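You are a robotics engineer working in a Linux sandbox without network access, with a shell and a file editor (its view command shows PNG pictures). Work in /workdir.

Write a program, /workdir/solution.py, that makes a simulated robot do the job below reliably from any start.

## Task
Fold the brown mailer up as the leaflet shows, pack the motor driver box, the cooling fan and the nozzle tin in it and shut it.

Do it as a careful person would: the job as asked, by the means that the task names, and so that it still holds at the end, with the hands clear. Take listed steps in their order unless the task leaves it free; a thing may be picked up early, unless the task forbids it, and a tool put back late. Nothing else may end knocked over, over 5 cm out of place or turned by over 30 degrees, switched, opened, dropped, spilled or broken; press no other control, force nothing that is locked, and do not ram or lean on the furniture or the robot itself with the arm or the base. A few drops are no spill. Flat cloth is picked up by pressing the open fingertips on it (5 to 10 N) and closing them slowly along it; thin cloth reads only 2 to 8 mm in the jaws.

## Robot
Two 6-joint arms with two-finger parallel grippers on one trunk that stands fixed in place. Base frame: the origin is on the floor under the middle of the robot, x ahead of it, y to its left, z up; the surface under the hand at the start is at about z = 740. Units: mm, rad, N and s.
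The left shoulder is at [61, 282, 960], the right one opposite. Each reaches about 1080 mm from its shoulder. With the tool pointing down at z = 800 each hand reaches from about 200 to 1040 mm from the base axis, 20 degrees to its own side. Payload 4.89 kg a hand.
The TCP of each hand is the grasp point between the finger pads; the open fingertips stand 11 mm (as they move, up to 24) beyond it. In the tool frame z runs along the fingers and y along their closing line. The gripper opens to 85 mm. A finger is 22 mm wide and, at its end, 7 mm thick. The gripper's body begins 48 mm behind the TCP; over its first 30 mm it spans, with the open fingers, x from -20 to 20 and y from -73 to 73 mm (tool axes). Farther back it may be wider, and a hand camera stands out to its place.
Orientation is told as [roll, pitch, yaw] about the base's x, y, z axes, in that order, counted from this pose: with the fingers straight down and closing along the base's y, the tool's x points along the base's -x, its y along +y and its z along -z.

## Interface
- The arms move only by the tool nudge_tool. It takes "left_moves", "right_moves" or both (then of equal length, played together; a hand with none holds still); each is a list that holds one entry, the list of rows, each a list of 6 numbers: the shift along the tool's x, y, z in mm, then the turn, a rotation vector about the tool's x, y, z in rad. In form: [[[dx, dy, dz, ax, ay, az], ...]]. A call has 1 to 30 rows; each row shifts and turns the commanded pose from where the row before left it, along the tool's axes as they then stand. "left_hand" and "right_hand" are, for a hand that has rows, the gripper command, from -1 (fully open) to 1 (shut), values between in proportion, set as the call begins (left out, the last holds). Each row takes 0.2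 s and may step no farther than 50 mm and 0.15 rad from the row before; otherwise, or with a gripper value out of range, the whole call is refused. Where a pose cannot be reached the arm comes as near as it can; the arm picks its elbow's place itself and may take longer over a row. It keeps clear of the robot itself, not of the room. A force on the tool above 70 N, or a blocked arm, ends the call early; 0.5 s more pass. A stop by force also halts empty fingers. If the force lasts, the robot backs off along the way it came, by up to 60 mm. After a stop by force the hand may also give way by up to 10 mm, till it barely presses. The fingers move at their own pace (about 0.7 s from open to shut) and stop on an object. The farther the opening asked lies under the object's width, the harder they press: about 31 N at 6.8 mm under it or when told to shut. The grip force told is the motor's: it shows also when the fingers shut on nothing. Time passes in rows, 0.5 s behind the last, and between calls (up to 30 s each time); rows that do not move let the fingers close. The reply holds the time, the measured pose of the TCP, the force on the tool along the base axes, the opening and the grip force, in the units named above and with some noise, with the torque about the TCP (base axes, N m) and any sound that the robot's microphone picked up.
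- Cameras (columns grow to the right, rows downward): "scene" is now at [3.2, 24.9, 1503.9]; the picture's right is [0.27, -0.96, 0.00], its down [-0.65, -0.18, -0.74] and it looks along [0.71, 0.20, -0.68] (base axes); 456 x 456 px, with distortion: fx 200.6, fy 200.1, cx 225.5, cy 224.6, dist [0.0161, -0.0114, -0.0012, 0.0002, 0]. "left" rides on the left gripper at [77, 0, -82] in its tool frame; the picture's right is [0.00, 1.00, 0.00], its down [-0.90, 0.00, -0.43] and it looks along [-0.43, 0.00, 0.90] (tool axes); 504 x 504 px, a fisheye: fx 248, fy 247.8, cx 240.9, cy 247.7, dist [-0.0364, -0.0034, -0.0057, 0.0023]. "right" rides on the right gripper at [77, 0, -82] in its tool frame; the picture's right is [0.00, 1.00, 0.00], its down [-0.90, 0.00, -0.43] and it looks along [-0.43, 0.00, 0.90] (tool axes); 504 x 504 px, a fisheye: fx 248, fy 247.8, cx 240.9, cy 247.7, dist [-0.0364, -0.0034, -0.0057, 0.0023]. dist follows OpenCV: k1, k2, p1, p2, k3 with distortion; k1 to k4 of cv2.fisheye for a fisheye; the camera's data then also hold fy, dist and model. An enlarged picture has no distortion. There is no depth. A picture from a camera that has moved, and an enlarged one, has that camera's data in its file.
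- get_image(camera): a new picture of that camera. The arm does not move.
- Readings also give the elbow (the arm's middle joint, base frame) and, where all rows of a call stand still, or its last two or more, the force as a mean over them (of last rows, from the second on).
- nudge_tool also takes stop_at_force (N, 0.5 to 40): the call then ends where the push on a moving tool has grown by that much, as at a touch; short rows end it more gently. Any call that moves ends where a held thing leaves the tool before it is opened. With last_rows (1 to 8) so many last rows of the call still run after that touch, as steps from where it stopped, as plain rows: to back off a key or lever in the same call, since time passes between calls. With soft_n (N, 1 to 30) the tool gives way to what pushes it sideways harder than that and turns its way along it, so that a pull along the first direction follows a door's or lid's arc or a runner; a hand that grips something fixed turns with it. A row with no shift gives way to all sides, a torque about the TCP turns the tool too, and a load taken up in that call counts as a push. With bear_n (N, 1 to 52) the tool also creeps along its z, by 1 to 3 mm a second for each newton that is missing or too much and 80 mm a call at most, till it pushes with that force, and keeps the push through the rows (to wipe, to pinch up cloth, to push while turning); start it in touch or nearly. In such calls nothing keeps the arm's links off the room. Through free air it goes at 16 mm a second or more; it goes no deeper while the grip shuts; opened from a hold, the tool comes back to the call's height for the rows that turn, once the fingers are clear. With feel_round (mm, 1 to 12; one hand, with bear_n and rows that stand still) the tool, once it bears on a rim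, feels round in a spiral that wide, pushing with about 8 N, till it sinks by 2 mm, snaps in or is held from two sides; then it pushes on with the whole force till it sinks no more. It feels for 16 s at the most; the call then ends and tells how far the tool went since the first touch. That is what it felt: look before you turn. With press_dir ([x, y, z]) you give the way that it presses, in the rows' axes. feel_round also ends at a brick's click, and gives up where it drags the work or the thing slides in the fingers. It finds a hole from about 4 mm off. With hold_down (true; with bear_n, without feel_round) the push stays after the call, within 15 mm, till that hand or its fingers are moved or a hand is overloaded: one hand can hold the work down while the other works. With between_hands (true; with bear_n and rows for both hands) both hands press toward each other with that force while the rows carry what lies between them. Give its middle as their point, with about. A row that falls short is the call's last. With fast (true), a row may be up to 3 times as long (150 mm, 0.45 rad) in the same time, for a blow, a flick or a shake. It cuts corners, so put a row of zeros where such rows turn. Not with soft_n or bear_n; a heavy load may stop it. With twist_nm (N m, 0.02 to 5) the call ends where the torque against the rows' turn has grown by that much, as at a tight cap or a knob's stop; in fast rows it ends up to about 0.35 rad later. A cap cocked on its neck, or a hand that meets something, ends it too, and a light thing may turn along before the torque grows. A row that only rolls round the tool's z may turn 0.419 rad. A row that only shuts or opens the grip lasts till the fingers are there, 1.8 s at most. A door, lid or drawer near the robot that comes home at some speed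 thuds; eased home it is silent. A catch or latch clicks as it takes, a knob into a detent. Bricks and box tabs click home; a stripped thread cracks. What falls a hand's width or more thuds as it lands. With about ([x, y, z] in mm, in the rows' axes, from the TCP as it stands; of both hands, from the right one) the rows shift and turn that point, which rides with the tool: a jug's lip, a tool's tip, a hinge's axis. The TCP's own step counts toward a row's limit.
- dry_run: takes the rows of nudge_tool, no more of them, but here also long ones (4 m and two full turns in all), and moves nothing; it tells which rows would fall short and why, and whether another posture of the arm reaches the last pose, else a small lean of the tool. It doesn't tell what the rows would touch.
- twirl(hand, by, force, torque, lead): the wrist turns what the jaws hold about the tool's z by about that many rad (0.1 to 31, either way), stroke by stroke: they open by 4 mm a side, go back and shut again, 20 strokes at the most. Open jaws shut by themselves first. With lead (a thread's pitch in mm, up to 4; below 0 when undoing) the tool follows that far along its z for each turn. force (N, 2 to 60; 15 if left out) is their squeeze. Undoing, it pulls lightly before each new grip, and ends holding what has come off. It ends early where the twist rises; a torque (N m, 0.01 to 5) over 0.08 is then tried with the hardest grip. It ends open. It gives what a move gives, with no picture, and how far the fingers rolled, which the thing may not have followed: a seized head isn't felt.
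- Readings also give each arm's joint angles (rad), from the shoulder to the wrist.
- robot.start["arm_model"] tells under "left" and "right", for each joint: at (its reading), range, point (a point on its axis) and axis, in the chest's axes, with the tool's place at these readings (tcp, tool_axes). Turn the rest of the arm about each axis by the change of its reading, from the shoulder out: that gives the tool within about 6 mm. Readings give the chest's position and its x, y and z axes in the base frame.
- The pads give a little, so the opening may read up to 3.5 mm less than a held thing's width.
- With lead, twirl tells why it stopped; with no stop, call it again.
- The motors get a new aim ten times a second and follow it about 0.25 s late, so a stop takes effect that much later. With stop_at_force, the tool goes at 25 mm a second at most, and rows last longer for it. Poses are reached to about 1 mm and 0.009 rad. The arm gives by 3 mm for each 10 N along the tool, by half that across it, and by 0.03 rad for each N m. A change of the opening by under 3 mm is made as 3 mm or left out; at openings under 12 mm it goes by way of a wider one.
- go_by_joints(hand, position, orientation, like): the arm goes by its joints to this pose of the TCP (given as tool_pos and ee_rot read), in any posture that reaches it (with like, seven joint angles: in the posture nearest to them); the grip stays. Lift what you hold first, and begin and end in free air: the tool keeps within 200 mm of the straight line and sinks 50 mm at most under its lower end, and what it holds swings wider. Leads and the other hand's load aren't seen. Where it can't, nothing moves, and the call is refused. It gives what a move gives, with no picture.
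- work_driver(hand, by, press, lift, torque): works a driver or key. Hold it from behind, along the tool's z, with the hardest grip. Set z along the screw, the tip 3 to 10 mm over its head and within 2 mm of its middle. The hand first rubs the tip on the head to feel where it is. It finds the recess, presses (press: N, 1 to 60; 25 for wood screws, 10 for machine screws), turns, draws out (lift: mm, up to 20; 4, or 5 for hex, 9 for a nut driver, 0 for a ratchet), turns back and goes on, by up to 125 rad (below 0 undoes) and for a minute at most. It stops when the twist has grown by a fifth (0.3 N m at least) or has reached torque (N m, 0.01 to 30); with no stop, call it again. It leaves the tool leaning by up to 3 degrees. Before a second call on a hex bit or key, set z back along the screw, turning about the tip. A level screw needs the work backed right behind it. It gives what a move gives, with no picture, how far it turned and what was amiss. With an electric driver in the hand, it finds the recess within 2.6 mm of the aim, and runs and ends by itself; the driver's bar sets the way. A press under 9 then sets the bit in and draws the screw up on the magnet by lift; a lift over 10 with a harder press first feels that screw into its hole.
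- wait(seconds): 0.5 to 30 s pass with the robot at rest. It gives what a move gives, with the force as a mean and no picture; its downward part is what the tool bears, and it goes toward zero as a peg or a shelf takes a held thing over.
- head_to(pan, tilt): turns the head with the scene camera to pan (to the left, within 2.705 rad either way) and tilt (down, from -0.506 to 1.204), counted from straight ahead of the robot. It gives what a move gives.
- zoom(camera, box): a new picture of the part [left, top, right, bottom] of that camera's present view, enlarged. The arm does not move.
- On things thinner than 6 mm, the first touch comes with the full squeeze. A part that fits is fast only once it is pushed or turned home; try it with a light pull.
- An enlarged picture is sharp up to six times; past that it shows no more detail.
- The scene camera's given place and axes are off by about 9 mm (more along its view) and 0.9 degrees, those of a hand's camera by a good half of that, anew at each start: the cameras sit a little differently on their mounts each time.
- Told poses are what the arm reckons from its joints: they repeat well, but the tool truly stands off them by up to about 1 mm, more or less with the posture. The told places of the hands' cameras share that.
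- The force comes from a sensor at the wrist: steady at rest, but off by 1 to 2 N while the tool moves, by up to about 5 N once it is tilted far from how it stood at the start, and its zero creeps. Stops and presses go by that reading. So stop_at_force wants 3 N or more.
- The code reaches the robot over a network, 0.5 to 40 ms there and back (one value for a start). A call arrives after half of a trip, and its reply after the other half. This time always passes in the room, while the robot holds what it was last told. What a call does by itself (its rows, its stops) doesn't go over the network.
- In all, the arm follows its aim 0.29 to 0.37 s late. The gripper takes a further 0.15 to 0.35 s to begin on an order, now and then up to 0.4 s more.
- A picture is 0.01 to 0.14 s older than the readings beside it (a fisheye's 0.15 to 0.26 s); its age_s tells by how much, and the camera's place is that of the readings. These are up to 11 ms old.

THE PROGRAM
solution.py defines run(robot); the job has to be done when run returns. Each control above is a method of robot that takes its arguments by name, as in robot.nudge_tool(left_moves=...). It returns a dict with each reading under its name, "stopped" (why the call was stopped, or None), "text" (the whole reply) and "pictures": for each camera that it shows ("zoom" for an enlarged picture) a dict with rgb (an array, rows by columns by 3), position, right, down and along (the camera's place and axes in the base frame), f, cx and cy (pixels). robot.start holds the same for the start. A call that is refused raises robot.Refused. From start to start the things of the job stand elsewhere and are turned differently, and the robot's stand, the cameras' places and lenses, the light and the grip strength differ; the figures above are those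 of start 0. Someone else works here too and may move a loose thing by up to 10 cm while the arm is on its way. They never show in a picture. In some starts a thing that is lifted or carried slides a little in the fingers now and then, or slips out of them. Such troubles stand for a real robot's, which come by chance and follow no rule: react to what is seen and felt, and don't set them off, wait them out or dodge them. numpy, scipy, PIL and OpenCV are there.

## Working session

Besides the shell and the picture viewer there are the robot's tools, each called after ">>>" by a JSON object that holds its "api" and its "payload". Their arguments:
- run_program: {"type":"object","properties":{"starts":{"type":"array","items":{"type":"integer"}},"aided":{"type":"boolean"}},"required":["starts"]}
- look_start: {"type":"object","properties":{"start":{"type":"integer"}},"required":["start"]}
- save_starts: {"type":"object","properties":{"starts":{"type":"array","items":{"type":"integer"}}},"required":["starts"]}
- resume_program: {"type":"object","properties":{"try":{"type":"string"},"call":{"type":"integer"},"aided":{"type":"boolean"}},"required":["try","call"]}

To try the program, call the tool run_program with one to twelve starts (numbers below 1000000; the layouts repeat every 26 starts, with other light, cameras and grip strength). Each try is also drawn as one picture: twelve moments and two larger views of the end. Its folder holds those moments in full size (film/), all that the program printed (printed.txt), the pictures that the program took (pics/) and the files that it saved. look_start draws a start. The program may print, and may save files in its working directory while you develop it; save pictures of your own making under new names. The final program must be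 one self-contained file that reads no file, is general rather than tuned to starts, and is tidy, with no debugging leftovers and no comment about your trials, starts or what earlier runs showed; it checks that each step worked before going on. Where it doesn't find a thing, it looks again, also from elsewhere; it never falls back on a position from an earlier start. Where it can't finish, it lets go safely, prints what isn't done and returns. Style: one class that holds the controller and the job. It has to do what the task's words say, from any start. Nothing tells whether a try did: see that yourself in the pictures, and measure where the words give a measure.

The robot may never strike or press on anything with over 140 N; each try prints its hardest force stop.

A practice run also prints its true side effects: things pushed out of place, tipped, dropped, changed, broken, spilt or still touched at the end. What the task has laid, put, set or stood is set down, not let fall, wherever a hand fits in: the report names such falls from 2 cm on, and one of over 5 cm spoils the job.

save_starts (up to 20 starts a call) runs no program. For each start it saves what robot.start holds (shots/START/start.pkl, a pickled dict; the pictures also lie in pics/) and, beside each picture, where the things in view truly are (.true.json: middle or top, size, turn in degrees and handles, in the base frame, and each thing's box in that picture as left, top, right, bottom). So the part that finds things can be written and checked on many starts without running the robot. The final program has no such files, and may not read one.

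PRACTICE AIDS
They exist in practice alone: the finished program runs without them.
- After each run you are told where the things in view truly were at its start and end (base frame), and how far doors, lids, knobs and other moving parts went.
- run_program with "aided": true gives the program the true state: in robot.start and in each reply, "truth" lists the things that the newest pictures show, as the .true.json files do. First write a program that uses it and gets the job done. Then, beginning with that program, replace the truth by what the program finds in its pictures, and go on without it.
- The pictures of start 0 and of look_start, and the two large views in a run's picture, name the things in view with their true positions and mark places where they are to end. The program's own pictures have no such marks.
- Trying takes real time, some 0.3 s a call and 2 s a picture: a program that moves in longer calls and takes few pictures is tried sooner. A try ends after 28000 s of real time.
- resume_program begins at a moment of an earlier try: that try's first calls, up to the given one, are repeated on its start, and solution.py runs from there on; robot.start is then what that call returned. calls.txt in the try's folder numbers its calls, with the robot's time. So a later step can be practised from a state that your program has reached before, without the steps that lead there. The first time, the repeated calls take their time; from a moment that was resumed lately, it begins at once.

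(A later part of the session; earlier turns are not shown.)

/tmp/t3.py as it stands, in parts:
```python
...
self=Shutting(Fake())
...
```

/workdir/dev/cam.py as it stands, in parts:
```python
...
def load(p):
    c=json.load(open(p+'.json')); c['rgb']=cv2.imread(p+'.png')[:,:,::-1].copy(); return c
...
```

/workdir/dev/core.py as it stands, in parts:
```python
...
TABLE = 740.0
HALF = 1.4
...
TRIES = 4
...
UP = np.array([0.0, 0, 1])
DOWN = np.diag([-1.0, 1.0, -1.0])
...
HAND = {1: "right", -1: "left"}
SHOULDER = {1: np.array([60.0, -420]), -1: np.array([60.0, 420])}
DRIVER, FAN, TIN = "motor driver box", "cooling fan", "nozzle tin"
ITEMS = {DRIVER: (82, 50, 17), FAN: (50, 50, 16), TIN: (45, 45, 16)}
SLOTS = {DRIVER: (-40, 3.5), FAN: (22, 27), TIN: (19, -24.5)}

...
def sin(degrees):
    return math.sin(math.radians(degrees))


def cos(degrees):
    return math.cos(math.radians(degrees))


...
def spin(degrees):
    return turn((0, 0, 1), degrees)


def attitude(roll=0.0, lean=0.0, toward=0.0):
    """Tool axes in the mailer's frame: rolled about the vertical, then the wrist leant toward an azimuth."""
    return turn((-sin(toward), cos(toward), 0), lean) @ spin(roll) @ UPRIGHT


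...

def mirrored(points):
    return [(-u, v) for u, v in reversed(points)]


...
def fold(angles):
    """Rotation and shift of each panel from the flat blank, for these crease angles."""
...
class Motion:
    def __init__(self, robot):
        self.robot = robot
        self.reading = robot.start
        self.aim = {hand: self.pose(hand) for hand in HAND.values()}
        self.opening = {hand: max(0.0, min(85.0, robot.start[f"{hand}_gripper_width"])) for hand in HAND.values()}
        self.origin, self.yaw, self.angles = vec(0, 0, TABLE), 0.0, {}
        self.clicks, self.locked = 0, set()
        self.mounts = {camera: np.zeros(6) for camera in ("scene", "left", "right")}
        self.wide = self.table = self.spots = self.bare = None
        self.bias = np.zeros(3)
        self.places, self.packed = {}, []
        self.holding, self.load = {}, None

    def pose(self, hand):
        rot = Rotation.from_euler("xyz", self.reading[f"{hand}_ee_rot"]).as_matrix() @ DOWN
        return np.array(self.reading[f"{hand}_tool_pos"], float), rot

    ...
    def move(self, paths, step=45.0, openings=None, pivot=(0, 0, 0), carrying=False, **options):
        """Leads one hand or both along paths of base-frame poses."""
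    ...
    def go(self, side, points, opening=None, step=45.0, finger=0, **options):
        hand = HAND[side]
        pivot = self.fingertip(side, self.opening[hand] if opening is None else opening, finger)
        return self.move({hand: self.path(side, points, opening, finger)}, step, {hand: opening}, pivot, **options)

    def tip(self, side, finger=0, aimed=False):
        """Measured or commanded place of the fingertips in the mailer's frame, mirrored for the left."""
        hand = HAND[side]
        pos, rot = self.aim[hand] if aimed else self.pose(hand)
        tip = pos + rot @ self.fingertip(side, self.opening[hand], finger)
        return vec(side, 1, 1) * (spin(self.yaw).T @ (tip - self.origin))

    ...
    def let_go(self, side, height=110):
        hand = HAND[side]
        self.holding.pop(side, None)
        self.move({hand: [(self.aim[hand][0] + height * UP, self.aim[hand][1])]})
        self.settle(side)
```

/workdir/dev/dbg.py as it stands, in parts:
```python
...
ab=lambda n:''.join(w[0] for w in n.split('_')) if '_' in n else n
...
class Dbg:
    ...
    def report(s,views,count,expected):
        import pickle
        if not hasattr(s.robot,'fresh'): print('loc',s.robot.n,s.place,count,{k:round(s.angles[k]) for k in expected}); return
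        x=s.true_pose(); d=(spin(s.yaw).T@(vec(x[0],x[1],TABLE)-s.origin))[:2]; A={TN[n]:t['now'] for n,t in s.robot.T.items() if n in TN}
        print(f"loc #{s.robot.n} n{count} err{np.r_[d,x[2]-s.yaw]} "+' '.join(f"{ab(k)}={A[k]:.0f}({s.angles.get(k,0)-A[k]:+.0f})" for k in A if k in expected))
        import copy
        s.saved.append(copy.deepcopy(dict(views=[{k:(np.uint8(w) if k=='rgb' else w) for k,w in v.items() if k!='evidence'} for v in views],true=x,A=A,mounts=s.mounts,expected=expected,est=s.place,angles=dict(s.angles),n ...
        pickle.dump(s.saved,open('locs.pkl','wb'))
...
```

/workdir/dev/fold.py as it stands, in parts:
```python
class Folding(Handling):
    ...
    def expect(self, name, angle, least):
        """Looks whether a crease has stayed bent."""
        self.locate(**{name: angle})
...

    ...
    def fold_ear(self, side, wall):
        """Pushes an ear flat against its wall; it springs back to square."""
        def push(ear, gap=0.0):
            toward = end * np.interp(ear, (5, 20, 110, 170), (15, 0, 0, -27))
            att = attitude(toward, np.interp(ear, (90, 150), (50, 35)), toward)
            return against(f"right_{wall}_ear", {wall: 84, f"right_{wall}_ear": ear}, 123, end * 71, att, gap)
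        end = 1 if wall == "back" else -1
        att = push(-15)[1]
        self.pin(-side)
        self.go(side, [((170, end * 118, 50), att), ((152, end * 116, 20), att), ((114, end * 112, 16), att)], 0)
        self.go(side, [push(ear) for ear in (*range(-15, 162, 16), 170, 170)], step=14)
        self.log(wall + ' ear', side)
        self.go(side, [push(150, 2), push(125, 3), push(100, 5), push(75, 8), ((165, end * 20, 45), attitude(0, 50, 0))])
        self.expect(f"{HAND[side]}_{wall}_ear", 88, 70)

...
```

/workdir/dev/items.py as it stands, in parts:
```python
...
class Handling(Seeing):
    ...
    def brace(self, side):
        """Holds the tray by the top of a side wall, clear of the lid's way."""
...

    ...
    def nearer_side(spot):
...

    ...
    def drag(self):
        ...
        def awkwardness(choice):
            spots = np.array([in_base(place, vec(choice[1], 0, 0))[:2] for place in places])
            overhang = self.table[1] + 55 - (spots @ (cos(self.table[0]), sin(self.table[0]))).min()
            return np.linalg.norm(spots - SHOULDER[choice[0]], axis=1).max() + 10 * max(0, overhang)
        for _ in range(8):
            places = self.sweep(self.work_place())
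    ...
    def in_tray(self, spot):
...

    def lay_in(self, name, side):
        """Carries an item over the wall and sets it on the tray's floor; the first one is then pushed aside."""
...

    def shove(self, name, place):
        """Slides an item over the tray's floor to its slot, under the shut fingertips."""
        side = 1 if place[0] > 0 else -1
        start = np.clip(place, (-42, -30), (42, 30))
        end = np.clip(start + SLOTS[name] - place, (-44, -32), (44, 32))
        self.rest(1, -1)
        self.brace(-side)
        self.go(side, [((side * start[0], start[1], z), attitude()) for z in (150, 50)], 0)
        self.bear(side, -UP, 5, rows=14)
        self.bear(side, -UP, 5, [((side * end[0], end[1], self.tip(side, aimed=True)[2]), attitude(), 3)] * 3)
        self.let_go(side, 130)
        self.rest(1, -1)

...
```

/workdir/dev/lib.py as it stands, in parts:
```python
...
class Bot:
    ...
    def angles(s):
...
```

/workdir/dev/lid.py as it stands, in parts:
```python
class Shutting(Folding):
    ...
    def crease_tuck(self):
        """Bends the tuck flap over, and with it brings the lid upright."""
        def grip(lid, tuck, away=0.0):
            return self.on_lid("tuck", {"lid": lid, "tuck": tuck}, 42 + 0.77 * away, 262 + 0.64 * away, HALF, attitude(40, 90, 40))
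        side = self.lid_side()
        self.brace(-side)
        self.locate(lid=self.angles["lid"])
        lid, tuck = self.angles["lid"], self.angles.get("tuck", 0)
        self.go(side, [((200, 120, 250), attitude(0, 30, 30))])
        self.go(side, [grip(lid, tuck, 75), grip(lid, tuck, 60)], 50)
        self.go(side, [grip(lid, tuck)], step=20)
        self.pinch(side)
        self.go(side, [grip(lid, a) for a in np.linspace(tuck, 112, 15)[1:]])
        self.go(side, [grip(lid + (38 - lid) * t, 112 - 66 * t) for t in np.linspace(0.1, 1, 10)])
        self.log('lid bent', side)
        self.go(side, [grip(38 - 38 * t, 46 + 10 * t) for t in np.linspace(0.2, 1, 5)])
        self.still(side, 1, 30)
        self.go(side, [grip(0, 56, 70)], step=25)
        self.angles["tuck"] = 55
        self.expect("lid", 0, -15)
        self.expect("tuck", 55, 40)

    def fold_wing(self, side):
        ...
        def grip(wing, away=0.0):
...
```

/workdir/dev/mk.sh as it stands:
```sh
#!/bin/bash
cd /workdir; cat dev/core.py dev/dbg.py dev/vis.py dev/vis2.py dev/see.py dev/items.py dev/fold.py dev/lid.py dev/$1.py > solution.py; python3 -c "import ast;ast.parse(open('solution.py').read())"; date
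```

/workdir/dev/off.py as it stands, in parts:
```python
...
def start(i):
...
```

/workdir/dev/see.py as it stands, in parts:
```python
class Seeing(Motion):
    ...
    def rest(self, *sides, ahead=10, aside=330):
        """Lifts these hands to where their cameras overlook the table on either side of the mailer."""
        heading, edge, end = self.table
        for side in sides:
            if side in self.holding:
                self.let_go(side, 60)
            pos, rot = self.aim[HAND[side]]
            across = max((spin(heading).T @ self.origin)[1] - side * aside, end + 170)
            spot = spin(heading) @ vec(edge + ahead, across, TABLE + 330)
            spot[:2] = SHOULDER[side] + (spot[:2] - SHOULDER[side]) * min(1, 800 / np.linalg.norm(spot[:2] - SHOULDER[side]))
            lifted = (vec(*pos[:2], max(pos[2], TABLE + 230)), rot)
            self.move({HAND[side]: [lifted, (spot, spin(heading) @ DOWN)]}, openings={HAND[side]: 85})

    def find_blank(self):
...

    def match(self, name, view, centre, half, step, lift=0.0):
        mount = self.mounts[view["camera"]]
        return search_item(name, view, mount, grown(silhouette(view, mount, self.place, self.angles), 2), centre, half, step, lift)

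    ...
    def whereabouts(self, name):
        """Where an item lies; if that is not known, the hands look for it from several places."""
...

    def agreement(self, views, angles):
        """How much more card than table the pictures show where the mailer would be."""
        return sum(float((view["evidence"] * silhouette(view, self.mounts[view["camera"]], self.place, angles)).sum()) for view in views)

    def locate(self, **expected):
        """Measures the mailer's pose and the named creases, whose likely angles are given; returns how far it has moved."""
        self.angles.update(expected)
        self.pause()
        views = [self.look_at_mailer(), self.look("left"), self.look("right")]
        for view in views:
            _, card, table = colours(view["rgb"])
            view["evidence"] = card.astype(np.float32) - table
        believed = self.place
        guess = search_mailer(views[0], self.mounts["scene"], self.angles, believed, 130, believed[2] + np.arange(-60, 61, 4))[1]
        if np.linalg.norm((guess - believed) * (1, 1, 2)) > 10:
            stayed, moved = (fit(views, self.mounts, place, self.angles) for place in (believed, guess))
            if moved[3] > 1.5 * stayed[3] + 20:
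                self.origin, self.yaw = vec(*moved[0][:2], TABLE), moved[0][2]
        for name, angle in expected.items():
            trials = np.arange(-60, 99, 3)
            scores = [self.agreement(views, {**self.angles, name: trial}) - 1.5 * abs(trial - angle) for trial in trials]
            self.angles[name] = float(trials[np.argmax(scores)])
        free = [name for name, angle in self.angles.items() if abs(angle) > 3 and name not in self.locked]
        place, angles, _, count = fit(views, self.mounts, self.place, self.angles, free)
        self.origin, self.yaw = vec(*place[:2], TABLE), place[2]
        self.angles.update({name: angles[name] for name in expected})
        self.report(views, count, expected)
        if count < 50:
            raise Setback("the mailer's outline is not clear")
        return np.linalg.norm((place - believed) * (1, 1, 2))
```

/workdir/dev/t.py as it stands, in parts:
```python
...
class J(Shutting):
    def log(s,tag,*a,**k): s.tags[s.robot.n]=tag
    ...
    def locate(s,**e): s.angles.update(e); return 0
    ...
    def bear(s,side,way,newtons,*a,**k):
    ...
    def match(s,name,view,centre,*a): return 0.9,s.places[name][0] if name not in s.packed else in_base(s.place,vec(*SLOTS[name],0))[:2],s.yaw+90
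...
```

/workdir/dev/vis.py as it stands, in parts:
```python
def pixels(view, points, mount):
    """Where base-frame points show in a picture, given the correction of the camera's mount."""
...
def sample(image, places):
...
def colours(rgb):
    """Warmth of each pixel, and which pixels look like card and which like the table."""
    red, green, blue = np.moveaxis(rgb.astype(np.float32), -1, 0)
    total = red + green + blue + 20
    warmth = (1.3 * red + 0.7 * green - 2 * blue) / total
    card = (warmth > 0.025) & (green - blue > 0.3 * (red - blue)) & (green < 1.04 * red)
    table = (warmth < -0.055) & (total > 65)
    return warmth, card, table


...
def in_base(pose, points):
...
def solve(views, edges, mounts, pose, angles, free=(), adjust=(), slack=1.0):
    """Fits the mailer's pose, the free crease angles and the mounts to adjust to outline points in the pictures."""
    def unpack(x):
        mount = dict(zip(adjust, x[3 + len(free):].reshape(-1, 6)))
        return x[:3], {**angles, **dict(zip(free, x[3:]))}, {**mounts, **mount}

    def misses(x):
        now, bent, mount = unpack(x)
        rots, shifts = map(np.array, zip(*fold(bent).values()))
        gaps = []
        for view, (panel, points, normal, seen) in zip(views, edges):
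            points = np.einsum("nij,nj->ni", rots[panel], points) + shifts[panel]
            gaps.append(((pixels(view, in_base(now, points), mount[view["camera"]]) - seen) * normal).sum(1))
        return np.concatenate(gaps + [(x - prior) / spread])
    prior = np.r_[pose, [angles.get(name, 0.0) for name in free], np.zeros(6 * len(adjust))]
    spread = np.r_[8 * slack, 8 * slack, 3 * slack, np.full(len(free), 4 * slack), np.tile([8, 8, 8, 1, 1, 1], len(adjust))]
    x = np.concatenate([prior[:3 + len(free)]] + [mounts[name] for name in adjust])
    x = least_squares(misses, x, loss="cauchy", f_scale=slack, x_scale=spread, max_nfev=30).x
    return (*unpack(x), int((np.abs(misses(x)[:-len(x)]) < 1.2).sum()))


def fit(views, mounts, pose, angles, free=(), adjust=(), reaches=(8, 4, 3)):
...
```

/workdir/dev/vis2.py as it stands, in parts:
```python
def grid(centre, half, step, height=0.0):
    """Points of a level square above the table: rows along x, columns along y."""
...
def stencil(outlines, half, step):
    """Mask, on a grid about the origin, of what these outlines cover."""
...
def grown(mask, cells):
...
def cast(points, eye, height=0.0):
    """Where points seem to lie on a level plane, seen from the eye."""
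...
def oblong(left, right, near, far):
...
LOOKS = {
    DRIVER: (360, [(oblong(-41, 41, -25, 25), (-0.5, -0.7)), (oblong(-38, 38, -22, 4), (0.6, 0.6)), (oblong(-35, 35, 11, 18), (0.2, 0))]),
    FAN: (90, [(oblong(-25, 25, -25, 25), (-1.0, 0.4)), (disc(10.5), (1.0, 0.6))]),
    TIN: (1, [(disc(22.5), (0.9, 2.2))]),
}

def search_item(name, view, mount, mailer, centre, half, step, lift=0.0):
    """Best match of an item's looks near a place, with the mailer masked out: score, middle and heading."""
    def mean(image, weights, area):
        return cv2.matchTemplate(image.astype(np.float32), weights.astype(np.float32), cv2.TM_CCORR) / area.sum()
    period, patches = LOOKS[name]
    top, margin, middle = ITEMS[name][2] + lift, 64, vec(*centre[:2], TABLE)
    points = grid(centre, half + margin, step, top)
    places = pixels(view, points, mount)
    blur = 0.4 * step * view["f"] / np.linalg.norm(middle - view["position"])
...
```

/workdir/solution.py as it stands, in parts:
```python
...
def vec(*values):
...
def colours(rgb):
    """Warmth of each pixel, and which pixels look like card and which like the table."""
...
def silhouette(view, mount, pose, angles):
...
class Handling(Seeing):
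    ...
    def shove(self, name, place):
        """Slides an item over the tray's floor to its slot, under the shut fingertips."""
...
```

View /tmp/m.png

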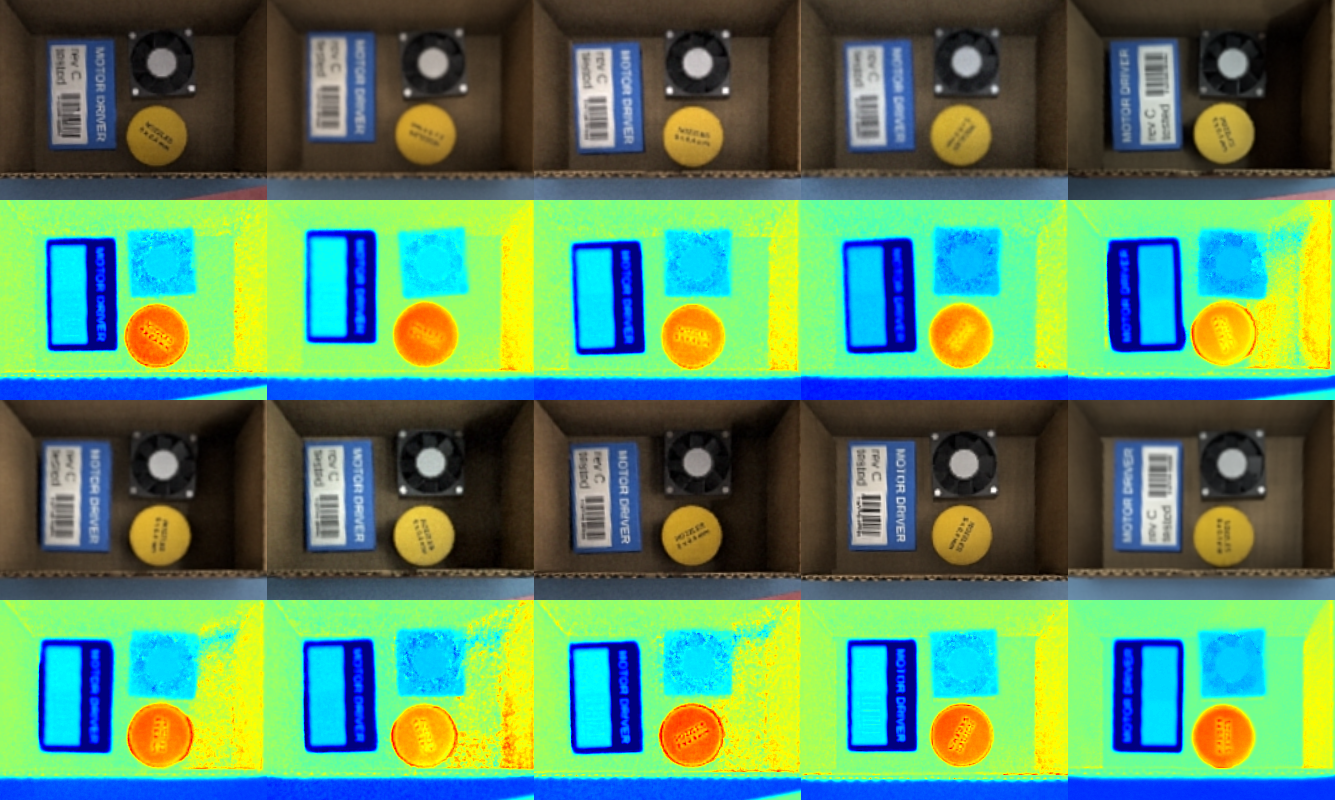

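```bash
cd /workdir
cat > /tmp/p.py <<'E'
import pickle,glob,json
B=[0,15,25,40,60,100,150,180,200,215,225,235,242,248,252,256]
lo=[[] for _ in B]
for s in range(26):
    st=pickle.load(open(f'shots/{s}/start.pkl','rb')); 
    for cam,v in st['pictures'].items():
        f=[f for f in glob.glob(f'shots/{s}/pics/*{cam}.true.json')][0]; T=json.load(open(f)); T=T if isinstance(T,list) else T.get('things',T)
        m=[t for t in T if t['name']=='brown mailer']
        if not m: continue
        m=m[0]; v={**v,'frame':np.eye(3),'position':np.array(v['position'])}
        w,c,t=colours(v['rgb']); k=(cv2.erode(silhouette(v,np.zeros(6),vec(*m['centre'][:2],m['yaw']),{}),np.ones((9,9)))>0)&c; r=v['rgb'][...,0]
        if k.sum()>200:
            med=np.median(r[k]); print(s,cam[0],int(med),'%.2f'%np.median(w[k&(r>0.8*med)]),end=' | ') if med>195 or med<70 else 0
E
python3 dev/t.py "$(cat /tmp/p.py)"; echo; sed -n 126,131p runs/048_start56/calls.txt
cat > dev/e19.py <<'E'
def run(robot):
    r=robot.start; print(r['left_wrist_force'],r['right_wrist_force'],r['left_gripper_width'],r['left_tool_pos'])
    for k in range(3):
        r=robot.wait(seconds=0.5); print(r['left_wrist_force'],r['right_wrist_force'],r['left_gripper_width'],r['left_tool_pos'])
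E
cp dev/e19.py solution.py
```

```text
0 r 64 0.23 | 1 s 222 0.22 | 1 r 232 0.21 | 1 l 255 0.16 | 2 r 218 0.21 | 2 l 210 0.23 | 3 s 201 0.28 | 3 r 198 0.25 | 5 r 230 0.16 | 5 l 211 0.21 | 6 s 248 0.19 | 6 r 255 0.17 | 6 l 255 0.19 | 7 s 205 0.25 | 7 r 255 0.17 | 7 l 255 0.23 | 11 r 226 0.19 | 11 l 246 0.14 | 13 r 208 0.24 | 15 s 255 0.16 | 15 r 255 0.12 | 15 l 225 0.22 | 17 s 225 0.29 | 17 r 237 0.27 | 19 s 245 0.15 | 19 r 255 0.07 | 19 l 244 0.12 | 23 s 224 0.24 | 23 r 227 0.21 | 23 l 201 0.23 | 24 r 234 0.16 | 24 l 242 0.16 | 
126 162.4 s get_image
127 162.5 s get_image
128 166.0 s nudge_tool
129 166.9 s nudge_tool
130 168.3 s nudge_tool
131 168.3 s zoom
```

>>> {"api": "resume_program", "payload": {"try": "048_start56", "call": 129}}

```text
start 56: the program ran to its end; ended at 170 s after 3 calls; force stops 0; side effects: mailer is still touched; mailer right dust is still touched; picture: runs/049_start56/film.png
truly, at the start (base frame, mm): brown mailer middle [706.0, 23.0, 741.0], turned -100.0 degrees; motor driver box middle [717.0, 391.0, 748.0], turned 156.0 degrees; brown mailer inside top [710.0, 23.0, 743.0], turned -100.0 degrees; cooling fan middle [757.0, -275.0, 748.0], turned 152.0 degrees; nozzle tin middle [921.0, -249.0, 748.0], turned 77.0 degrees; brown mailer left front ear middle [637.0, 147.0, 741.0], turned to -0.0 degrees (shut 90.0, open 0.0); brown mailer right inner wall middle [671.0, -172.0, 741.0], turned to 0.0 degrees (shut 90.0, open 0.0); brown mailer right wall top middle [677.0, -135.0, 741.0], turned to 0.0 degrees (shut 90.0, open 0.0); brown mailer right front ear middle [598.0, -69.0, 741.0], turned to -0.0 degrees (shut 90.0, open 0.0); brown mailer left wall top middle [734.0, 182.0, 741.0], turned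 to 0.0 degrees (shut 90.0, open 0.0); brown mailer left inner wall middle [741.0, 218.0, 741.0], turned to 0.0 degrees (shut 90.0, open 0.0); brown mailer right outer wall middle [684.0, -98.0, 741.0], turned to -0.0 degrees (shut 90.0, open 0.0); brown mailer left outer wall middle [728.0, 144.0, 741.0], turned to -0.0 degrees (shut 90.0, open 0.0); brown mailer front wall middle [617.0, 39.0, 741.0], turned to 0.0 degrees (shut 90.0, open 0.0); brown mailer right back ear middle [774.0, -101.0, 741.0], turned to 0.0 degrees (shut 90.0, open 0.0); brown mailer left back ear middle [814.0, 116.0, 741.0], turned to 0.0 degrees (shut 90.0, open 0.0)
truly, at the end (base frame, mm): brown mailer middle [698.0, 30.0, 741.0], turned -101.0 degrees; motor driver box middle [680.0, 409.0, 748.0], turned 170.0 degrees; brown mailer inside top [702.0, 29.0, 743.0], turned -101.0 degrees; cooling fan middle [705.0, -337.0, 748.0], turned 171.0 degrees; nozzle tin middle [850.0, -326.0, 748.0], turned 53.0 degrees; brown mailer right lid wing middle [856.0, -103.0, 752.0], turned to 22.8 degrees (shut 90.0, open 0.0); brown mailer front wall middle [609.0, 47.0, 742.0], turned to 0.1 degrees (shut 90.0, open 0.0); brown mailer right back ear middle [765.0, -95.0, 742.0], turned to 0.1 degrees (shut 90.0, open 0.0); brown mailer left front ear middle [631.0, 155.0, 742.0], turned to 0.0 degrees (shut 90.0, open 0.0); brown mailer right front ear middle [589.0, -61.0, 742.0], turned to 0.1 degrees (shut 90.0, open 0.0); brown mailer left outer wall middle [721.0, 151.0, 742.0], turned to 0.0 degrees (shut 90.0, open 0.0); brown mailer back wall middle [787.0, 13.0, 742.0], turned to 0.1 degrees (shut 90.0, open 0.0); brown mailer right outer wall middle [674.0, -91.0, 742.0], turned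 to 0.0 degrees (shut 90.0, open 0.0); brown mailer lid middle [875.0, -4.0, 742.0], turned to 0.0 degrees (shut 90.0, open 0.0); brown mailer tuck flap middle [959.0, -21.0, 742.0], turned to 0.0 degrees (shut 90.0, open 0.0); brown mailer left wall top middle [728.0, 188.0, 742.0], turned to -0.0 degrees (shut 90.0, open 0.0)
truly, parts that move: brown mailer left front ear turns from 90 (shut) to 0 (open) degrees: -0 at the start, -0 to -0 on the way, 0 at the end; brown mailer right inner wall turns from 90 (shut) to 0 (open) degrees: 0 at the start, 0 to 0 on the way, 0 at the end; brown mailer right wall top turns from 90 (shut) to 0 (open) degrees: 0 at the start, 0 to 0.6 on the way, 0.6 at the end; brown mailer right front ear turns from 90 (shut) to 0 (open) degrees: -0 at the start, -0 to 0.1 on the way, 0.1 at the end; brown mailer left wall top turns from 90 (shut) to 0 (open) degrees: 0 at the start, 0 to 0 on the way, -0 at the end; brown mailer left inner wall turns from 90 (shut) to 0 (open) degrees: 0 at the start, 0 to 0 on the way, 0 at the end; brown mailer right outer wall turns from 90 (shut) to 0 (open) degrees: -0 at the start, -0 to -0 on the way, 0 at the end; brown mailer left outer wall turns from 90 (shut) to 0 (open) degrees: -0 at the start, -0 to -0 on the way, 0 at the end
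[-0.7, 0.4, 41.9] [-0.6, 0.6, -3.3] 86.0 [660.9, 37.9, 754.6]
[-0.7, 0.6, 42.1] [-0.4, 0.0, -2.8] 86.0 [660.9, 37.9, 754.6]
[-0.6, 0.2, 42.2] [-0.3, 0.2, -3.1] 86.0 [660.9, 37.9, 754.6]
[-1.0, 0.3, 42.0] [-0.3, 0.2, -2.8] 86.0 [660.9, 37.8, 754.6]
```

```bash
cd /workdir && mkdir -p dev/old/v48 && cp dev/{core,see,items,fold,lid,vis,vis2}.py dev/old/v48/ && python3 - <<'E'
def sub(f,a,b,n=1):
    s=open(f).read(); assert s.count(a)>=1,(f,a); open(f,'w').write(s.replace(a,b))
sub('dev/vis.py','card = (warmth > 0.025) &','card = (warmth > np.interp(red, (215, 250), (0.12, 0.03))) &')
s=open('dev/vis2.py').read()
i=s.index('def search_item')
s=s[:i]+'''MARGIN = 64


def from_above(view, mount, points, step):
    """The picture laid out on a level grid."""
    places = pixels(view, points, mount)
    blur = 0.4 * step * view["f"] / np.linalg.norm(points.mean((0, 1)) - view["position"])
    return sample(cv2.GaussianBlur(view["rgb"], (0, 0), blur), places), places


def stamp(name, yaw, eye, middle, step):
    """What an item with its top at this place covers, seen from the eye, and how it looks there."""
    (outline, looks), *marks = LOOKS[name][1]
    rim = outline @ spin(yaw).T + middle
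    seen = np.concatenate([cast(rim - (0, 0, drop), eye, middle[2] - TABLE) for drop in (0, 12)]) - middle
    shape = stencil([cv2.convexHull(seen[:, :2].astype(np.float32))[:, 0]], MARGIN, step)
    pattern = shape[..., None] * vec(*looks)
    for mark, looks in marks:
        pattern[stencil([mark @ spin(yaw).T], MARGIN, step) > 0] = looks
    return shape, pattern


def weighed(image, weights):
    return cv2.matchTemplate(image.astype(np.float32), weights.astype(np.float32), cv2.TM_CCORR)


def peak(scores, points, yaw):
    row, column = np.unravel_index(np.argmax(scores), scores.shape)
    inset = (len(points) - len(scores)) // 2
    return float(scores[row, column]), points[row + inset, column + inset, :2], yaw


def search_item(name, view, mount, mailer, centre, half, step):
    """Best match of an item's looks on the table near a place, with the mailer masked out: score, middle and heading."""
    middle = vec(*centre[:2], TABLE + ITEMS[name][2])
    points = grid(centre, half + MARGIN, step, ITEMS[name][2])
    rgb, places = from_above(view, mount, points, step)
    warmth, _, table = colours(rgb)
    own = grown((sample(mailer, places) > 0) & (warmth > 0.025) & (warmth < 0.45), math.ceil(3 / step)) > 0
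    bare = table & ~own
    if bare.sum() < 50:
        return 0.0, middle[:2], 0.0
    values = np.dstack([np.log(rgb[..., 0] + 10), 3 * warmth])
    local = cv2.blur(np.dstack([values * bare[..., None], bare]), (round(130 / step),) * 2)
    values = (values - (local[..., :2] + 1e-3 * np.median(values[bare], 0)) / (local[..., 2:] + 1e-3)) * ~own[..., None]
    hits = []
    for yaw in np.arange(0, LOOKS[name][0], 3 * step):
        shape, pattern = stamp(name, yaw, view["position"], middle, step)
        window = grown(shape, round(12 / step))
        ring = window - grown(shape, math.ceil(4 / step))
        power = (weighed((values ** 2).sum(2), window) + 0.01 * window.sum()) * (pattern ** 2).sum()
        apart = np.minimum(1, weighed(table | own, ring) / ring.sum() / 0.85)
        hits.append(peak(weighed(values, pattern) / np.sqrt(power) * apart ** 2, points, yaw))
    return max(hits, key=lambda hit: hit[0])


def search_tray(name, view, mount, pose):
    """Best match of an item's warmth against the card inside the tray: score, middle and heading."""
    top = 2 * HALF + ITEMS[name][2]
    points = grid(pose, 70 + MARGIN, 1, top)
    warmth = colours(from_above(view, mount, points, 1)[0])[0]
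    u, v = np.abs(np.moveaxis((points[..., :2] - pose[:2]) @ spin(pose[2])[:2, :2], -1, 0))
    inside = (u < 82) & (v < 57)
    values = 3 * (warmth - np.median(warmth[inside & (warmth > 0.12)] if (warmth[inside] > 0.12).any() else 0)) * inside
    hits = []
    for yaw in np.arange(0, LOOKS[name][0], 2):
        shape, pattern = stamp(name, yaw, view["position"], vec(*pose[:2], TABLE + top), 1)
        pattern = (pattern[..., 1] - CARD_WARMTH) * shape
        scores = (2 * weighed(values, pattern) - weighed(values ** 2, grown(shape, 2))) / (pattern ** 2).sum()
        hits.append(peak(scores, points, yaw))
    return max(hits, key=lambda hit: hit[0])
'''
s=s.replace("MARGIN = 64\n","CARD_WARMTH = 1.35\nMARGIN = 64\n").replace("}\n\n\nCARD_WARMTH","}\nCARD_WARMTH")
open('dev/vis2.py','w').write(s)
sub('dev/see.py','def match(self, name, view, centre, half, step, lift=0.0):','def match(self, name, view, centre, half, step):')
sub('dev/see.py','centre, half, step, lift)','centre, half, step)')
E
cat > /tmp/p.py <<'E'
import pickle,glob,re,time
for d in ['048_start%d'%s for s in (41,56,54,52,58,71,53,74,61)]+['047_start33']:
    Ls=pickle.load(open(f'runs/{d}/locs.pkl','rb')); txt=open(f'runs/{d}/locs.txt').read(); out=d[9:]
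    for k in (1,2,3):
        L=[l for l in Ls if len(l['state']['packed'])==k][0]; cam=1 if k==1 else 2
        v=L['views'][cam]; v['rgb']=v['rgb'].astype(np.float32); out+=' |'
        for name in ITEMS:
            t=time.process_time(); sc,spot,yaw=search_tray(name,v,L['mounts'][v['camera']],L['est']); t=time.process_time()-t
            m=re.search(r'in tray %s \S+ at \[\s*(\S+)\s+(\S+?)\s*\] #%d t\d+ err\[\s*(\S+)\s+(\S+?)\s*\]'%(name,L['n']+1),txt)
            out+=' %.2f'%sc
            if m: g=[float(x) for x in m.groups()]; e=vec(g[0]+g[2],g[1]+g[3])-(spot-L['est'][:2])@spin(L['est'][2])[:2,:2]; out+='(%.1f,%.1f)'%tuple(e)
    print(out)
print(t)
E
python3 dev/t.py "$(cat /tmp/p.py)"
```

```text
41 | 0.91(0.8,-1.0) 0.43 0.16 | 0.89(0.3,-1.7) 0.89(0.4,-2.7) 0.20 | 0.87(0.4,-1.7) 0.90(0.6,-2.7) 0.86(0.5,-1.7)
56 | 0.91(-0.3,0.1) 0.43 0.12 | 0.91(-2.0,-1.1) 0.88(-0.9,-0.9) 0.22 | 0.90(-0.9,-0.6) 0.89(-0.8,-0.6) 0.91(-0.8,-1.6)
54 | 0.93(0.7,-1.1) 0.42 0.15 | 0.91(0.3,-0.5) 0.89(0.1,0.5) 0.13 | 0.91(0.2,-0.6) 0.89(0.2,-0.6) 0.93(1.2,-0.4)
52 | 0.92(0.6,0.4) 0.42 0.13 | 0.91(-1.2,0.5) 0.89 0.14 | 0.90(-0.9,0.6) 0.91(-0.8,-0.4) 0.88(0.0,0.8)
58 | 0.89(0.2,1.2) 0.52 0.62 | 0.84(1.1,0.4) 0.89(0.2,0.3) 0.66 | 0.79(1.3,0.3) 0.93(1.4,-0.8) 0.89(3.4,-0.5)
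71 | 0.90(-0.7,-0.6) 0.34 0.52 | 0.86(-0.0,1.0) 0.88(-0.9,-0.3) 0.62 | 0.81(-0.0,0.9) 0.92(-0.8,-0.3) 0.88(2.1,0.4)
53 | 0.87(1.2,-0.4) 0.36 0.48 | 0.88(0.6,-1.0) 0.88(0.6,-1.0) 0.55 | 0.86(0.5,-0.1) 0.94(0.6,-1.2) 0.89(2.7,-0.7)
74 | 0.87(1.2,-0.4) 0.27 0.33 | 0.84(1.0,-0.8) 0.85(0.9,-0.8) 0.54 | 0.84(-0.1,-0.8) 0.91(1.0,-1.6) 0.83(2.1,-1.5)
61 | 0.92(-0.6,-0.1) 0.43 0.14 | 0.89(-0.9,0.9) 0.88(-0.8,-0.1) 0.20 | 0.89(-1.7,0.7) 0.89(-0.5,-0.1) 0.90(-0.6,-0.2)
33 | 0.92(-0.9,-0.2) 0.40 0.15 | 0.92(-0.7,1.4) 0.89(-0.5,0.3) 0.13 | 0.91(-0.8,1.2) 0.89(-0.8,0.3) 0.82(0.2,1.4)
0.023610080000000977
```

```bash
cd /workdir && python3 - <<'E'
def sub(f,a,b,n=1):
    s=open(f).read(); assert s.count(a)>=1,(f,a); open(f,'w').write(s.replace(a,b))
sub('dev/vis2.py','''    warmth = colours(from_above(view, mount, points, 1)[0])[0]
''','''    rgb = from_above(view, mount, points, 1)[0]
    warmth, card, _ = colours(rgb)
''')
sub('dev/vis2.py','''    values = 3 * (warmth - np.median(warmth[inside & (warmth > 0.12)] if (warmth[inside] > 0.12).any() else 0)) * inside
''','''    if (card & inside).sum() < 1000:
        return 0.0, pose[:2], 0.0
    values = 3 * (warmth - np.median(warmth[card & inside])) * inside
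    values = np.minimum(values, rgb[..., 0] / np.median(rgb[card & inside, 0]) * 0.8)
''')
E
sed -i 's/m=re.search/m=None and re.search/' /tmp/p.py; python3 dev/t.py "$(cat /tmp/p.py)" | cut -c1-70
cat > /tmp/ev.py <<'E'
import pickle,glob,sys
from multiprocessing import Pool
cv2.setNumThreads(1)
class E(Shutting):
    def pause(s): pass
    def look_at_mailer(s): return s.V[0]
    def look(s,c): return s.V[1+(c=='right')]
    def report(s,v,count,e): s.count=count
def one(d):
    out=[]; Ls=pickle.load(open(f'runs/{d}/locs.pkl','rb'))
    for k,L in enumerate(Ls):
        if not L['expected'] and k%3: continue
        j=E.__new__(E); j.__dict__.update(L['state']); j.V=[{**v,'rgb':v['rgb'].astype(np.float32)} for v in L['views']]
        j.angles={n:(L['A'].get(n,a) if abs(L['A'].get(n,a)-a)>15 else a) for n,a in L['angles'].items()}
        ex={n:(a if abs(a-L['A'][n])<15 or n=='lid' else L['A'][n]) for n,a in L['expected'].items()}
        j.origin=vec(*L['true'][:2]+(1.5,-1.5),TABLE); j.yaw=L['true'][2]+0.5
        try: j.locate(**ex)
        except Setback: pass
        out.append((d[9:],L['n'],j.count,np.r_[(spin(j.yaw).T@(vec(*L['true'][:2],TABLE)-j.origin))[:2],L['true'][2]-j.yaw],{n:(L['A'][n],j.angles[n]-L['A'][n]) for n in ex}))
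    return out
R=sum(Pool(8).map(one,[f.split('/')[1] for f in sorted(glob.glob(sys.argv[2]+'/locs.pkl'))]),[])
Er=np.array([r[3] for r in R]); print(len(R),'rms',np.sqrt((Er**2).mean(0)).round(2).tolist(),'max',np.abs(Er).max(0),'count',np.percentile([r[2] for r in R],(0,5,50)))
print([(r[0],r[1],ab(n),round(a),round(e)) for r in R for n,(a,e) in r[4].items() if abs(e)>7])
E
nproc; time python3 dev/t.py "$(cat /tmp/ev.py)" 'runs/048*'; cp /tmp/ev.py dev/ev.py
```

```text
41 | 0.91 0.43 0.15 | 0.89 0.89 0.19 | 0.87 0.90 0.87
56 | 0.91 0.43 0.11 | 0.91 0.88 0.20 | 0.90 0.89 0.91
54 | 0.93 0.42 0.12 | 0.91 0.89 0.12 | 0.91 0.89 0.93
52 | 0.92 0.42 0.12 | 0.91 0.89 0.13 | 0.90 0.91 0.88
58 | 0.89 0.52 0.59 | 0.84 0.89 0.58 | 0.78 0.93 0.89
71 | 0.90 0.34 0.48 | 0.86 0.88 0.58 | 0.80 0.93 0.89
53 | 0.87 0.36 0.43 | 0.88 0.88 0.47 | 0.86 0.94 0.90
74 | 0.87 0.28 0.32 | 0.84 0.85 0.52 | 0.84 0.91 0.87
61 | 0.92 0.43 0.13 | 0.89 0.88 0.19 | 0.89 0.89 0.91
33 | 0.92 0.40 0.13 | 0.92 0.89 0.11 | 0.91 0.89 0.82
0.024030492000001402
2
313 rms [0.56, 0.65, 0.23] max [1.5 2.1 0.7] count [133. 212. 361.]
[('41', 478, 'rw', 94, -11), ('53', 220, 'rfe', 87, -14), ('53', 551, 'lid', 81, 9), ('54', 486, 'rw', 55, 363), ('56', 220, 'rfe', 88, -12), ('56', 471, 'tuck', 55, 15), ('58', 203, 'rfe', 88, -92), ('58', 244, 'rbe', 87, 7), ('58', 298, 'lfe', 90, -7), ('61', 226, 'rfe', 88, -17), ('61', 477, 'tuck', 55, 11), ('71', 454, 'tuck', 55, -7), ('74', 467, 'rw', 95, -11), ('74', 523, 'lid', 80, 10)]
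real	3m12.429s
user	6m12.807s
sys	0m3.377s
```

```bash
cd /workdir && python3 - <<'E'
def sub(f,a,b,n=1):
    s=open(f).read(); assert s.count(a)>=1,(f,a); open(f,'w').write(s.replace(a,b))
sub('dev/see.py','''    def agreement(self''','''    def evidence(self, view):
        """1 where card hides the table top and -1 where the top is bare."""
        heading, edge, end = self.table
        corners = oblong(edge + 6, edge + 440, end + 10, end + 1100)
        outline = np.linspace(corners, np.roll(corners, -1, 0), 60, endpoint=False, axis=1).reshape(-1, 3)
        top = np.zeros(view["rgb"].shape[:2], np.uint8)
        cv2.fillPoly(top, [np.int32(pixels(view, in_base((0, 0, heading), outline), self.mounts[view["camera"]]))], 1)
        _, card, table = colours(view["rgb"])
        return top * (card.astype(np.float32) - table)

    def agreement(self''')
sub('dev/see.py','''            _, card, table = colours(view["rgb"])
            view["evidence"] = card.astype(np.float32) - table
''','''            view["evidence"] = self.evidence(view)
''')
sub('dev/see.py','''        self.angles.update({name: angles[name] for name in expected})
''','''        self.angles.update({name: angles[name] for name in expected if abs(angles[name] - self.angles[name]) < 10})
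''')
sub('dev/see.py','''            spot[:2] = SHOULDER[side] + (spot[:2] - SHOULDER[side]) * min(1, 800 / np.linalg.norm(spot[:2] - SHOULDER[side]))
            lifted = (vec(*pos[:2], max(pos[2], TABLE + 230)), rot)
            self.move({HAND[side]: [lifted, (spot, spin(heading) @ DOWN)]}, openings={HAND[side]: 85})
''','''            lifted = within_reach(side, vec(*pos[:2], max(pos[2], TABLE + 230)), 860 + 260 * math.hypot(*rot[:2, 2]))
            self.move({HAND[side]: [(lifted, rot), (within_reach(side, spot, 800), spin(heading) @ DOWN)]}, openings={HAND[side]: 85})
''')
sub('dev/core.py','''def mirrored(points)''','''def within_reach(side, spot, reach):
    """The spot, drawn in toward the shoulder if it lies farther off than this."""
    way = spot[:2] - SHOULDER[side]
    return vec(*(SHOULDER[side] + way * min(1, reach / np.linalg.norm(way))), spot[2])


def mirrored(points)''')
sub('dev/core.py','TIN: (19, -24.5)}','TIN: (19, -23)}')
sub('dev/fold.py','_ear", 88, 70)','_ear", 88, 55)')
sub('dev/items.py','''            spots = np.array([in_base(place, vec(choice[1], 0, 0))[:2] for place in places])
            overhang = self.table[1] + 55 - (spots @ (cos(self.table[0]), sin(self.table[0]))).min()
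            return np.linalg.norm(spots - SHOULDER[choice[0]], axis=1).max() + 10 * max(0, overhang)
''','''            tips = np.array([in_base(place, oblong(choice[1], choice[1], -49, 49))[:, :2] for place in places])
            overhang = self.table[1] + 10 - (tips @ (cos(self.table[0]), sin(self.table[0]))).min()
            reach = np.linalg.norm(tips.mean(1) - SHOULDER[choice[0]], axis=1).max()
            return reach + 4 * max(0, overhang) + 20 * max(0, reach - 890)
''')
s=open('dev/items.py').read(); i=s.index('    def shove(')
s=s[:i]+'''    def shove(self, name):
        """Slides an item over the tray's floor to its slot, under the shut fingertips."""
        def at(place, height):
            return (side * place[0], place[1], height), attitude()
        place = self.in_tray(self.places[name][0])
        side = 1 if place[0] > 0 else -1
        start = np.clip(place, (-44, -30), (44, 30))
        end = np.clip(start + SLOTS[name] - place, (-44, -32), (44, 32))
        self.rest(1, -1)
        self.brace(-side)
        self.go(side, [at(start, 150), at(start, 45)], 0)
        self.go(side, [at(start, 22)], step=6, stop_at_force=5)
        self.bear(side, -UP, 8, rows=6)
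        height = self.tip(side, aimed=True)[2]
        self.go(side, [at(end, height)] * 3, step=3)
        self.log('shoved', side)
        self.let_go(side, 130)
        self.rest(1, -1)

    def look_in_tray(self, side):
        """Notes the items that lie in the tray, and returns their names."""
        self.go(side, [((10, 20, 175), attitude())], 85)
        self.locate()
        view, seen = self.look(HAND[side]), []
        for name in ITEMS:
            score, spot, yaw = search_tray(name, view, self.mounts[HAND[side]], self.place)
            self.log(f'in tray {name} {score:.2f} at {self.in_tray(spot)}', item=(name, spot, yaw))
            if score > 0.68:
                self.places[name] = (spot, yaw)
                seen.append(name)
        return seen

    def astray(self, name):
        """Whether a packed item lies off its slot or in the way of the lid's flaps."""
        spot, yaw = self.places[name]
        u, v, _ = (LOOKS[name][1][0][0] @ spin(yaw - self.yaw).T + (*self.in_tray(spot), 0)).T
        return np.abs(u).max() > 69 or v.min() < -50.5 or np.linalg.norm(self.in_tray(spot) - SLOTS[name]) > 8

    def stow(self, name):
        """Packs an item and sees that all packed so far lie where they should."""
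        self.rest(*self.holding)
        side = -1 if name == DRIVER else 1
        if name in self.lifted and name in self.look_in_tray(side):
            self.packed.add(name)
        if name not in self.packed:
            self.rest(side)
            side = self.nearer_side(self.whereabouts(name))
            self.lifted.add(name)
            self.lay_in(name, side)
            self.packed.add(name)
        for _ in range(TRIES):
            stray = [item for item in self.look_in_tray(side) if self.astray(item)]
            if not stray:
                break
            self.shove(stray[0])
        self.rest(side)
'''
open('dev/items.py','w').write(s)
sub('dev/core.py','self.places, self.packed = {}, []','self.places, self.lifted, self.packed = {}, set(), set()')
sub('dev/dbg.py',"'bias','packed'","'bias','lifted','packed'")
sub('dev/lid.py','''        lid, tuck = self.angles["lid"], self.angles.get("tuck", 0)
''','''        lid, tuck = self.angles["lid"], min(self.angles.get("tuck", 0), 58)
''')
sub('dev/lid.py','''        self.go(side, [grip(lid, a) for a in np.linspace(tuck, 112, 15)[1:]])
        self.go(side, [grip(lid + (38 - lid) * t, 112 - 66 * t) for t in np.linspace(0.1, 1, 10)])
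''','''        back = min(lid, -28)
        self.go(side, [grip(*bend) for bend in np.linspace((lid, tuck), (back, 112), 15)[1:]])
        self.go(side, [grip(*bend) for bend in np.linspace((back, 112), (38, 46), 11)[1:]])
''')
sub('dev/lid.py','[grip(38 - 38 * t, 46 + 10 * t) for t in np.linspace(0.2, 1, 5)]','[grip(*bend) for bend in np.linspace((38, 46), (0, 56), 6)[1:]]')
sub('dev/lid.py','''        self.angles["tuck"] = 55
        self.expect("lid", 0, -15)
        self.expect("tuck", 55, 40)
''','''        self.angles["tuck"] = 55
        self.expect("lid", 0, -15)
        self.expect("tuck", 55, 35)
''')
E
time python3 dev/t.py "$(cat dev/ev.py)" 'runs/048*'
```

```text
313 rms [0.56, 0.64, 0.23] max [1.5 2.1 0.7] count [133. 212. 360.]
[('41', 162, 'back', 77, 19), ('41', 204, 'rfe', 87, -18), ('41', 478, 'rw', 94, -11), ('52', 148, 'back', 80, 16), ('52', 189, 'rfe', 88, -22), ('53', 178, 'back', 79, 17), ('53', 220, 'rfe', 87, -14), ('53', 472, 'tuck', 55, 12), ('53', 551, 'lid', 81, 9), ('54', 176, 'back', 80, 16), ('54', 218, 'rfe', 88, -22), ('56', 179, 'back', 80, 16), ('56', 220, 'rfe', 88, -12), ('56', 471, 'tuck', 55, 20), ('58', 162, 'back', 80, 16), ('58', 203, 'rfe', 88, -13), ('58', 244, 'rbe', 87, 7), ('58', 298, 'lfe', 90, -7), ('61', 71, 'tuck', 0, 9), ('61', 185, 'back', 80, 16), ('61', 226, 'rfe', 88, -17), ('61', 477, 'tuck', 55, 14), ('71', 161, 'back', 80, 16), ('71', 202, 'rfe', 87, -21), ('71', 454, 'tuck', 55, -7), ('74', 144, 'back', 78, 18), ('74', 187, 'rfe', 87, -18), ('74', 444, 'tuck', 55, 17), ('74', 467, 'rw', 95, -10), ('74', 523, 'lid', 80, 10)]
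real	2m59.238s
user	5m48.939s
sys	0m2.912s
```

```bash
cd /workdir && python3 - <<'E'
def sub(f,a,b,n=1):
    s=open(f).read(); assert s.count(a)>=1,(f,a); open(f,'w').write(s.replace(a,b))
sub('dev/see.py','"""1 where card hides the table top and -1 where the top is bare."""','"""1 where a picture shows card and -1 where it shows bare table; the table\'s brown rim is left out."""')
sub('dev/see.py','oblong(edge + 6, edge + 440, end + 10, end + 1100)','oblong(edge - 200, edge + 6, end - 100, end + 1300)')
sub('dev/see.py','''        top = np.zeros(view["rgb"].shape[:2], np.uint8)
        cv2.fillPoly(top, [np.int32(pixels(view, in_base((0, 0, heading), outline), self.mounts[view["camera"]]))], 1)
''','''        counted = np.ones(view["rgb"].shape[:2], np.uint8)
        cv2.fillPoly(counted, [np.int32(pixels(view, in_base((0, 0, heading), outline), self.mounts[view["camera"]]))], 0)
''')
sub('dev/see.py','return top * (','return counted * (')
E
time python3 dev/t.py "$(cat dev/ev.py)" 'runs/048*'
```

```text
313 rms [0.56, 0.65, 0.23] max [1.5 2.1 0.7] count [133. 212. 360.]
[('41', 162, 'back', 77, 19), ('41', 204, 'rfe', 87, -18), ('41', 478, 'rw', 94, -11), ('52', 148, 'back', 80, 16), ('52', 189, 'rfe', 88, -22), ('53', 178, 'back', 79, 17), ('53', 220, 'rfe', 87, -14), ('53', 551, 'lid', 81, 9), ('54', 176, 'back', 80, 16), ('54', 218, 'rfe', 88, -22), ('54', 486, 'rw', 55, 8), ('56', 179, 'back', 80, 16), ('56', 220, 'rfe', 88, -12), ('58', 162, 'back', 80, 16), ('58', 244, 'rbe', 87, 7), ('58', 298, 'lfe', 90, -7), ('61', 185, 'back', 80, 16), ('61', 226, 'rfe', 88, -17), ('61', 477, 'tuck', 55, 11), ('71', 161, 'back', 80, 16), ('71', 202, 'rfe', 87, -21), ('71', 454, 'tuck', 55, -7), ('74', 144, 'back', 78, 18), ('74', 187, 'rfe', 87, -18), ('74', 467, 'rw', 95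, -11), ('74', 523, 'lid', 80, 10)]
real	3m44.586s
user	7m16.569s
sys	0m3.687s
```

```bash
cd /workdir && python3 - <<'E'
def sub(f,a,b,n=1):
    s=open(f).read(); assert s.count(a)>=1,(f,a); open(f,'w').write(s.replace(a,b))
s=open('dev/see.py').read(); i=s.index('        for name, angle in expected.items():'); k=s.index('        self.report(views')
s=s[:i]+'''        scanned, trials = dict(self.angles), np.arange(-60.0, 99, 3)
        for name, angle in expected.items():
            scores = [self.agreement(views, {**scanned, name: trial}) - 1.5 * abs(trial - angle) for trial in trials]
            scanned[name] = trials[np.argmax(scores)]
        place, angles, _, count = self.refined(views, self.angles)
        if any(abs(scanned[name] - angles[name]) > 4 for name in expected):
            other = self.refined(views, scanned)
            if other[3] > count + 4:
                place, angles, _, count = other
        self.origin, self.yaw = vec(*place[:2], TABLE), place[2]
        self.angles.update({name: angles[name] for name in expected})
'''+s[k:]
s=s.replace('''    def locate(self''','''    def refined(self, views, angles):
        free = [name for name, angle in angles.items() if abs(angle) > 3 and name not in self.locked]
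        return fit(views, self.mounts, self.place, angles, free)

    def locate(self''')
open('dev/see.py','w').write(s)
sub('dev/vis.py','''    x = least_squares(misses, x, loss="cauchy", f_scale=slack, x_scale=spread, max_nfev=30).x
''','''    room = np.r_[np.full(3, np.inf), np.full(len(free), 3 + 4 * slack), np.full(6 * len(adjust), np.inf)]
    x = least_squares(misses, x, bounds=(x - room, x + room), loss="cauchy", f_scale=slack, x_scale=spread, max_nfev=30).x
''')
s=open('dev/ev.py').read()
s=s.replace("        j.origin=vec(*L['true']","        if len(sys.argv)>3 and len(ex)==1: ex={n:(a+40 if a<30 else a-45) for n,a in ex.items()}\n        if len(sys.argv)>3 and (len(ex)!=1 or k%2): continue\n        j.origin=vec(*L['true']")
open('dev/ev.py','w').write(s)
E
time python3 dev/t.py "$(cat dev/ev.py)" 'runs/048*'; python3 dev/t.py "$(cat dev/ev.py)" 'runs/048*5[468]' wrong
```

```text
313 rms [0.57, 0.64, 0.23] max [1.8 2.1 0.7] count [136.  199.8 356. ]
[('41', 478, 'rw', 94, -9), ('53', 220, 'rfe', 87, -13), ('53', 551, 'lid', 81, 9), ('54', 512, 'lid', -4, 7), ('58', 203, 'rfe', 88, -8), ('58', 244, 'rbe', 87, 7), ('61', 226, 'rfe', 88, -11), ('71', 454, 'tuck', 55, -7), ('71', 496, 'lid', -4, 7), ('74', 467, 'rw', 95, -11), ('74', 523, 'lid', 80, 10)]
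35 rms [0.55, 0.49, 0.31] max [1.3 1.3 0.6] count [191.  219.8 327. ]
[('56', 220, 'rfe', 88, -31), ('56', 281, 'lfe', 90, -48), ('58', 244, 'rbe', 87, 7)]
real	3m50.080s
user	7m27.179s
sys	0m3.401s
```

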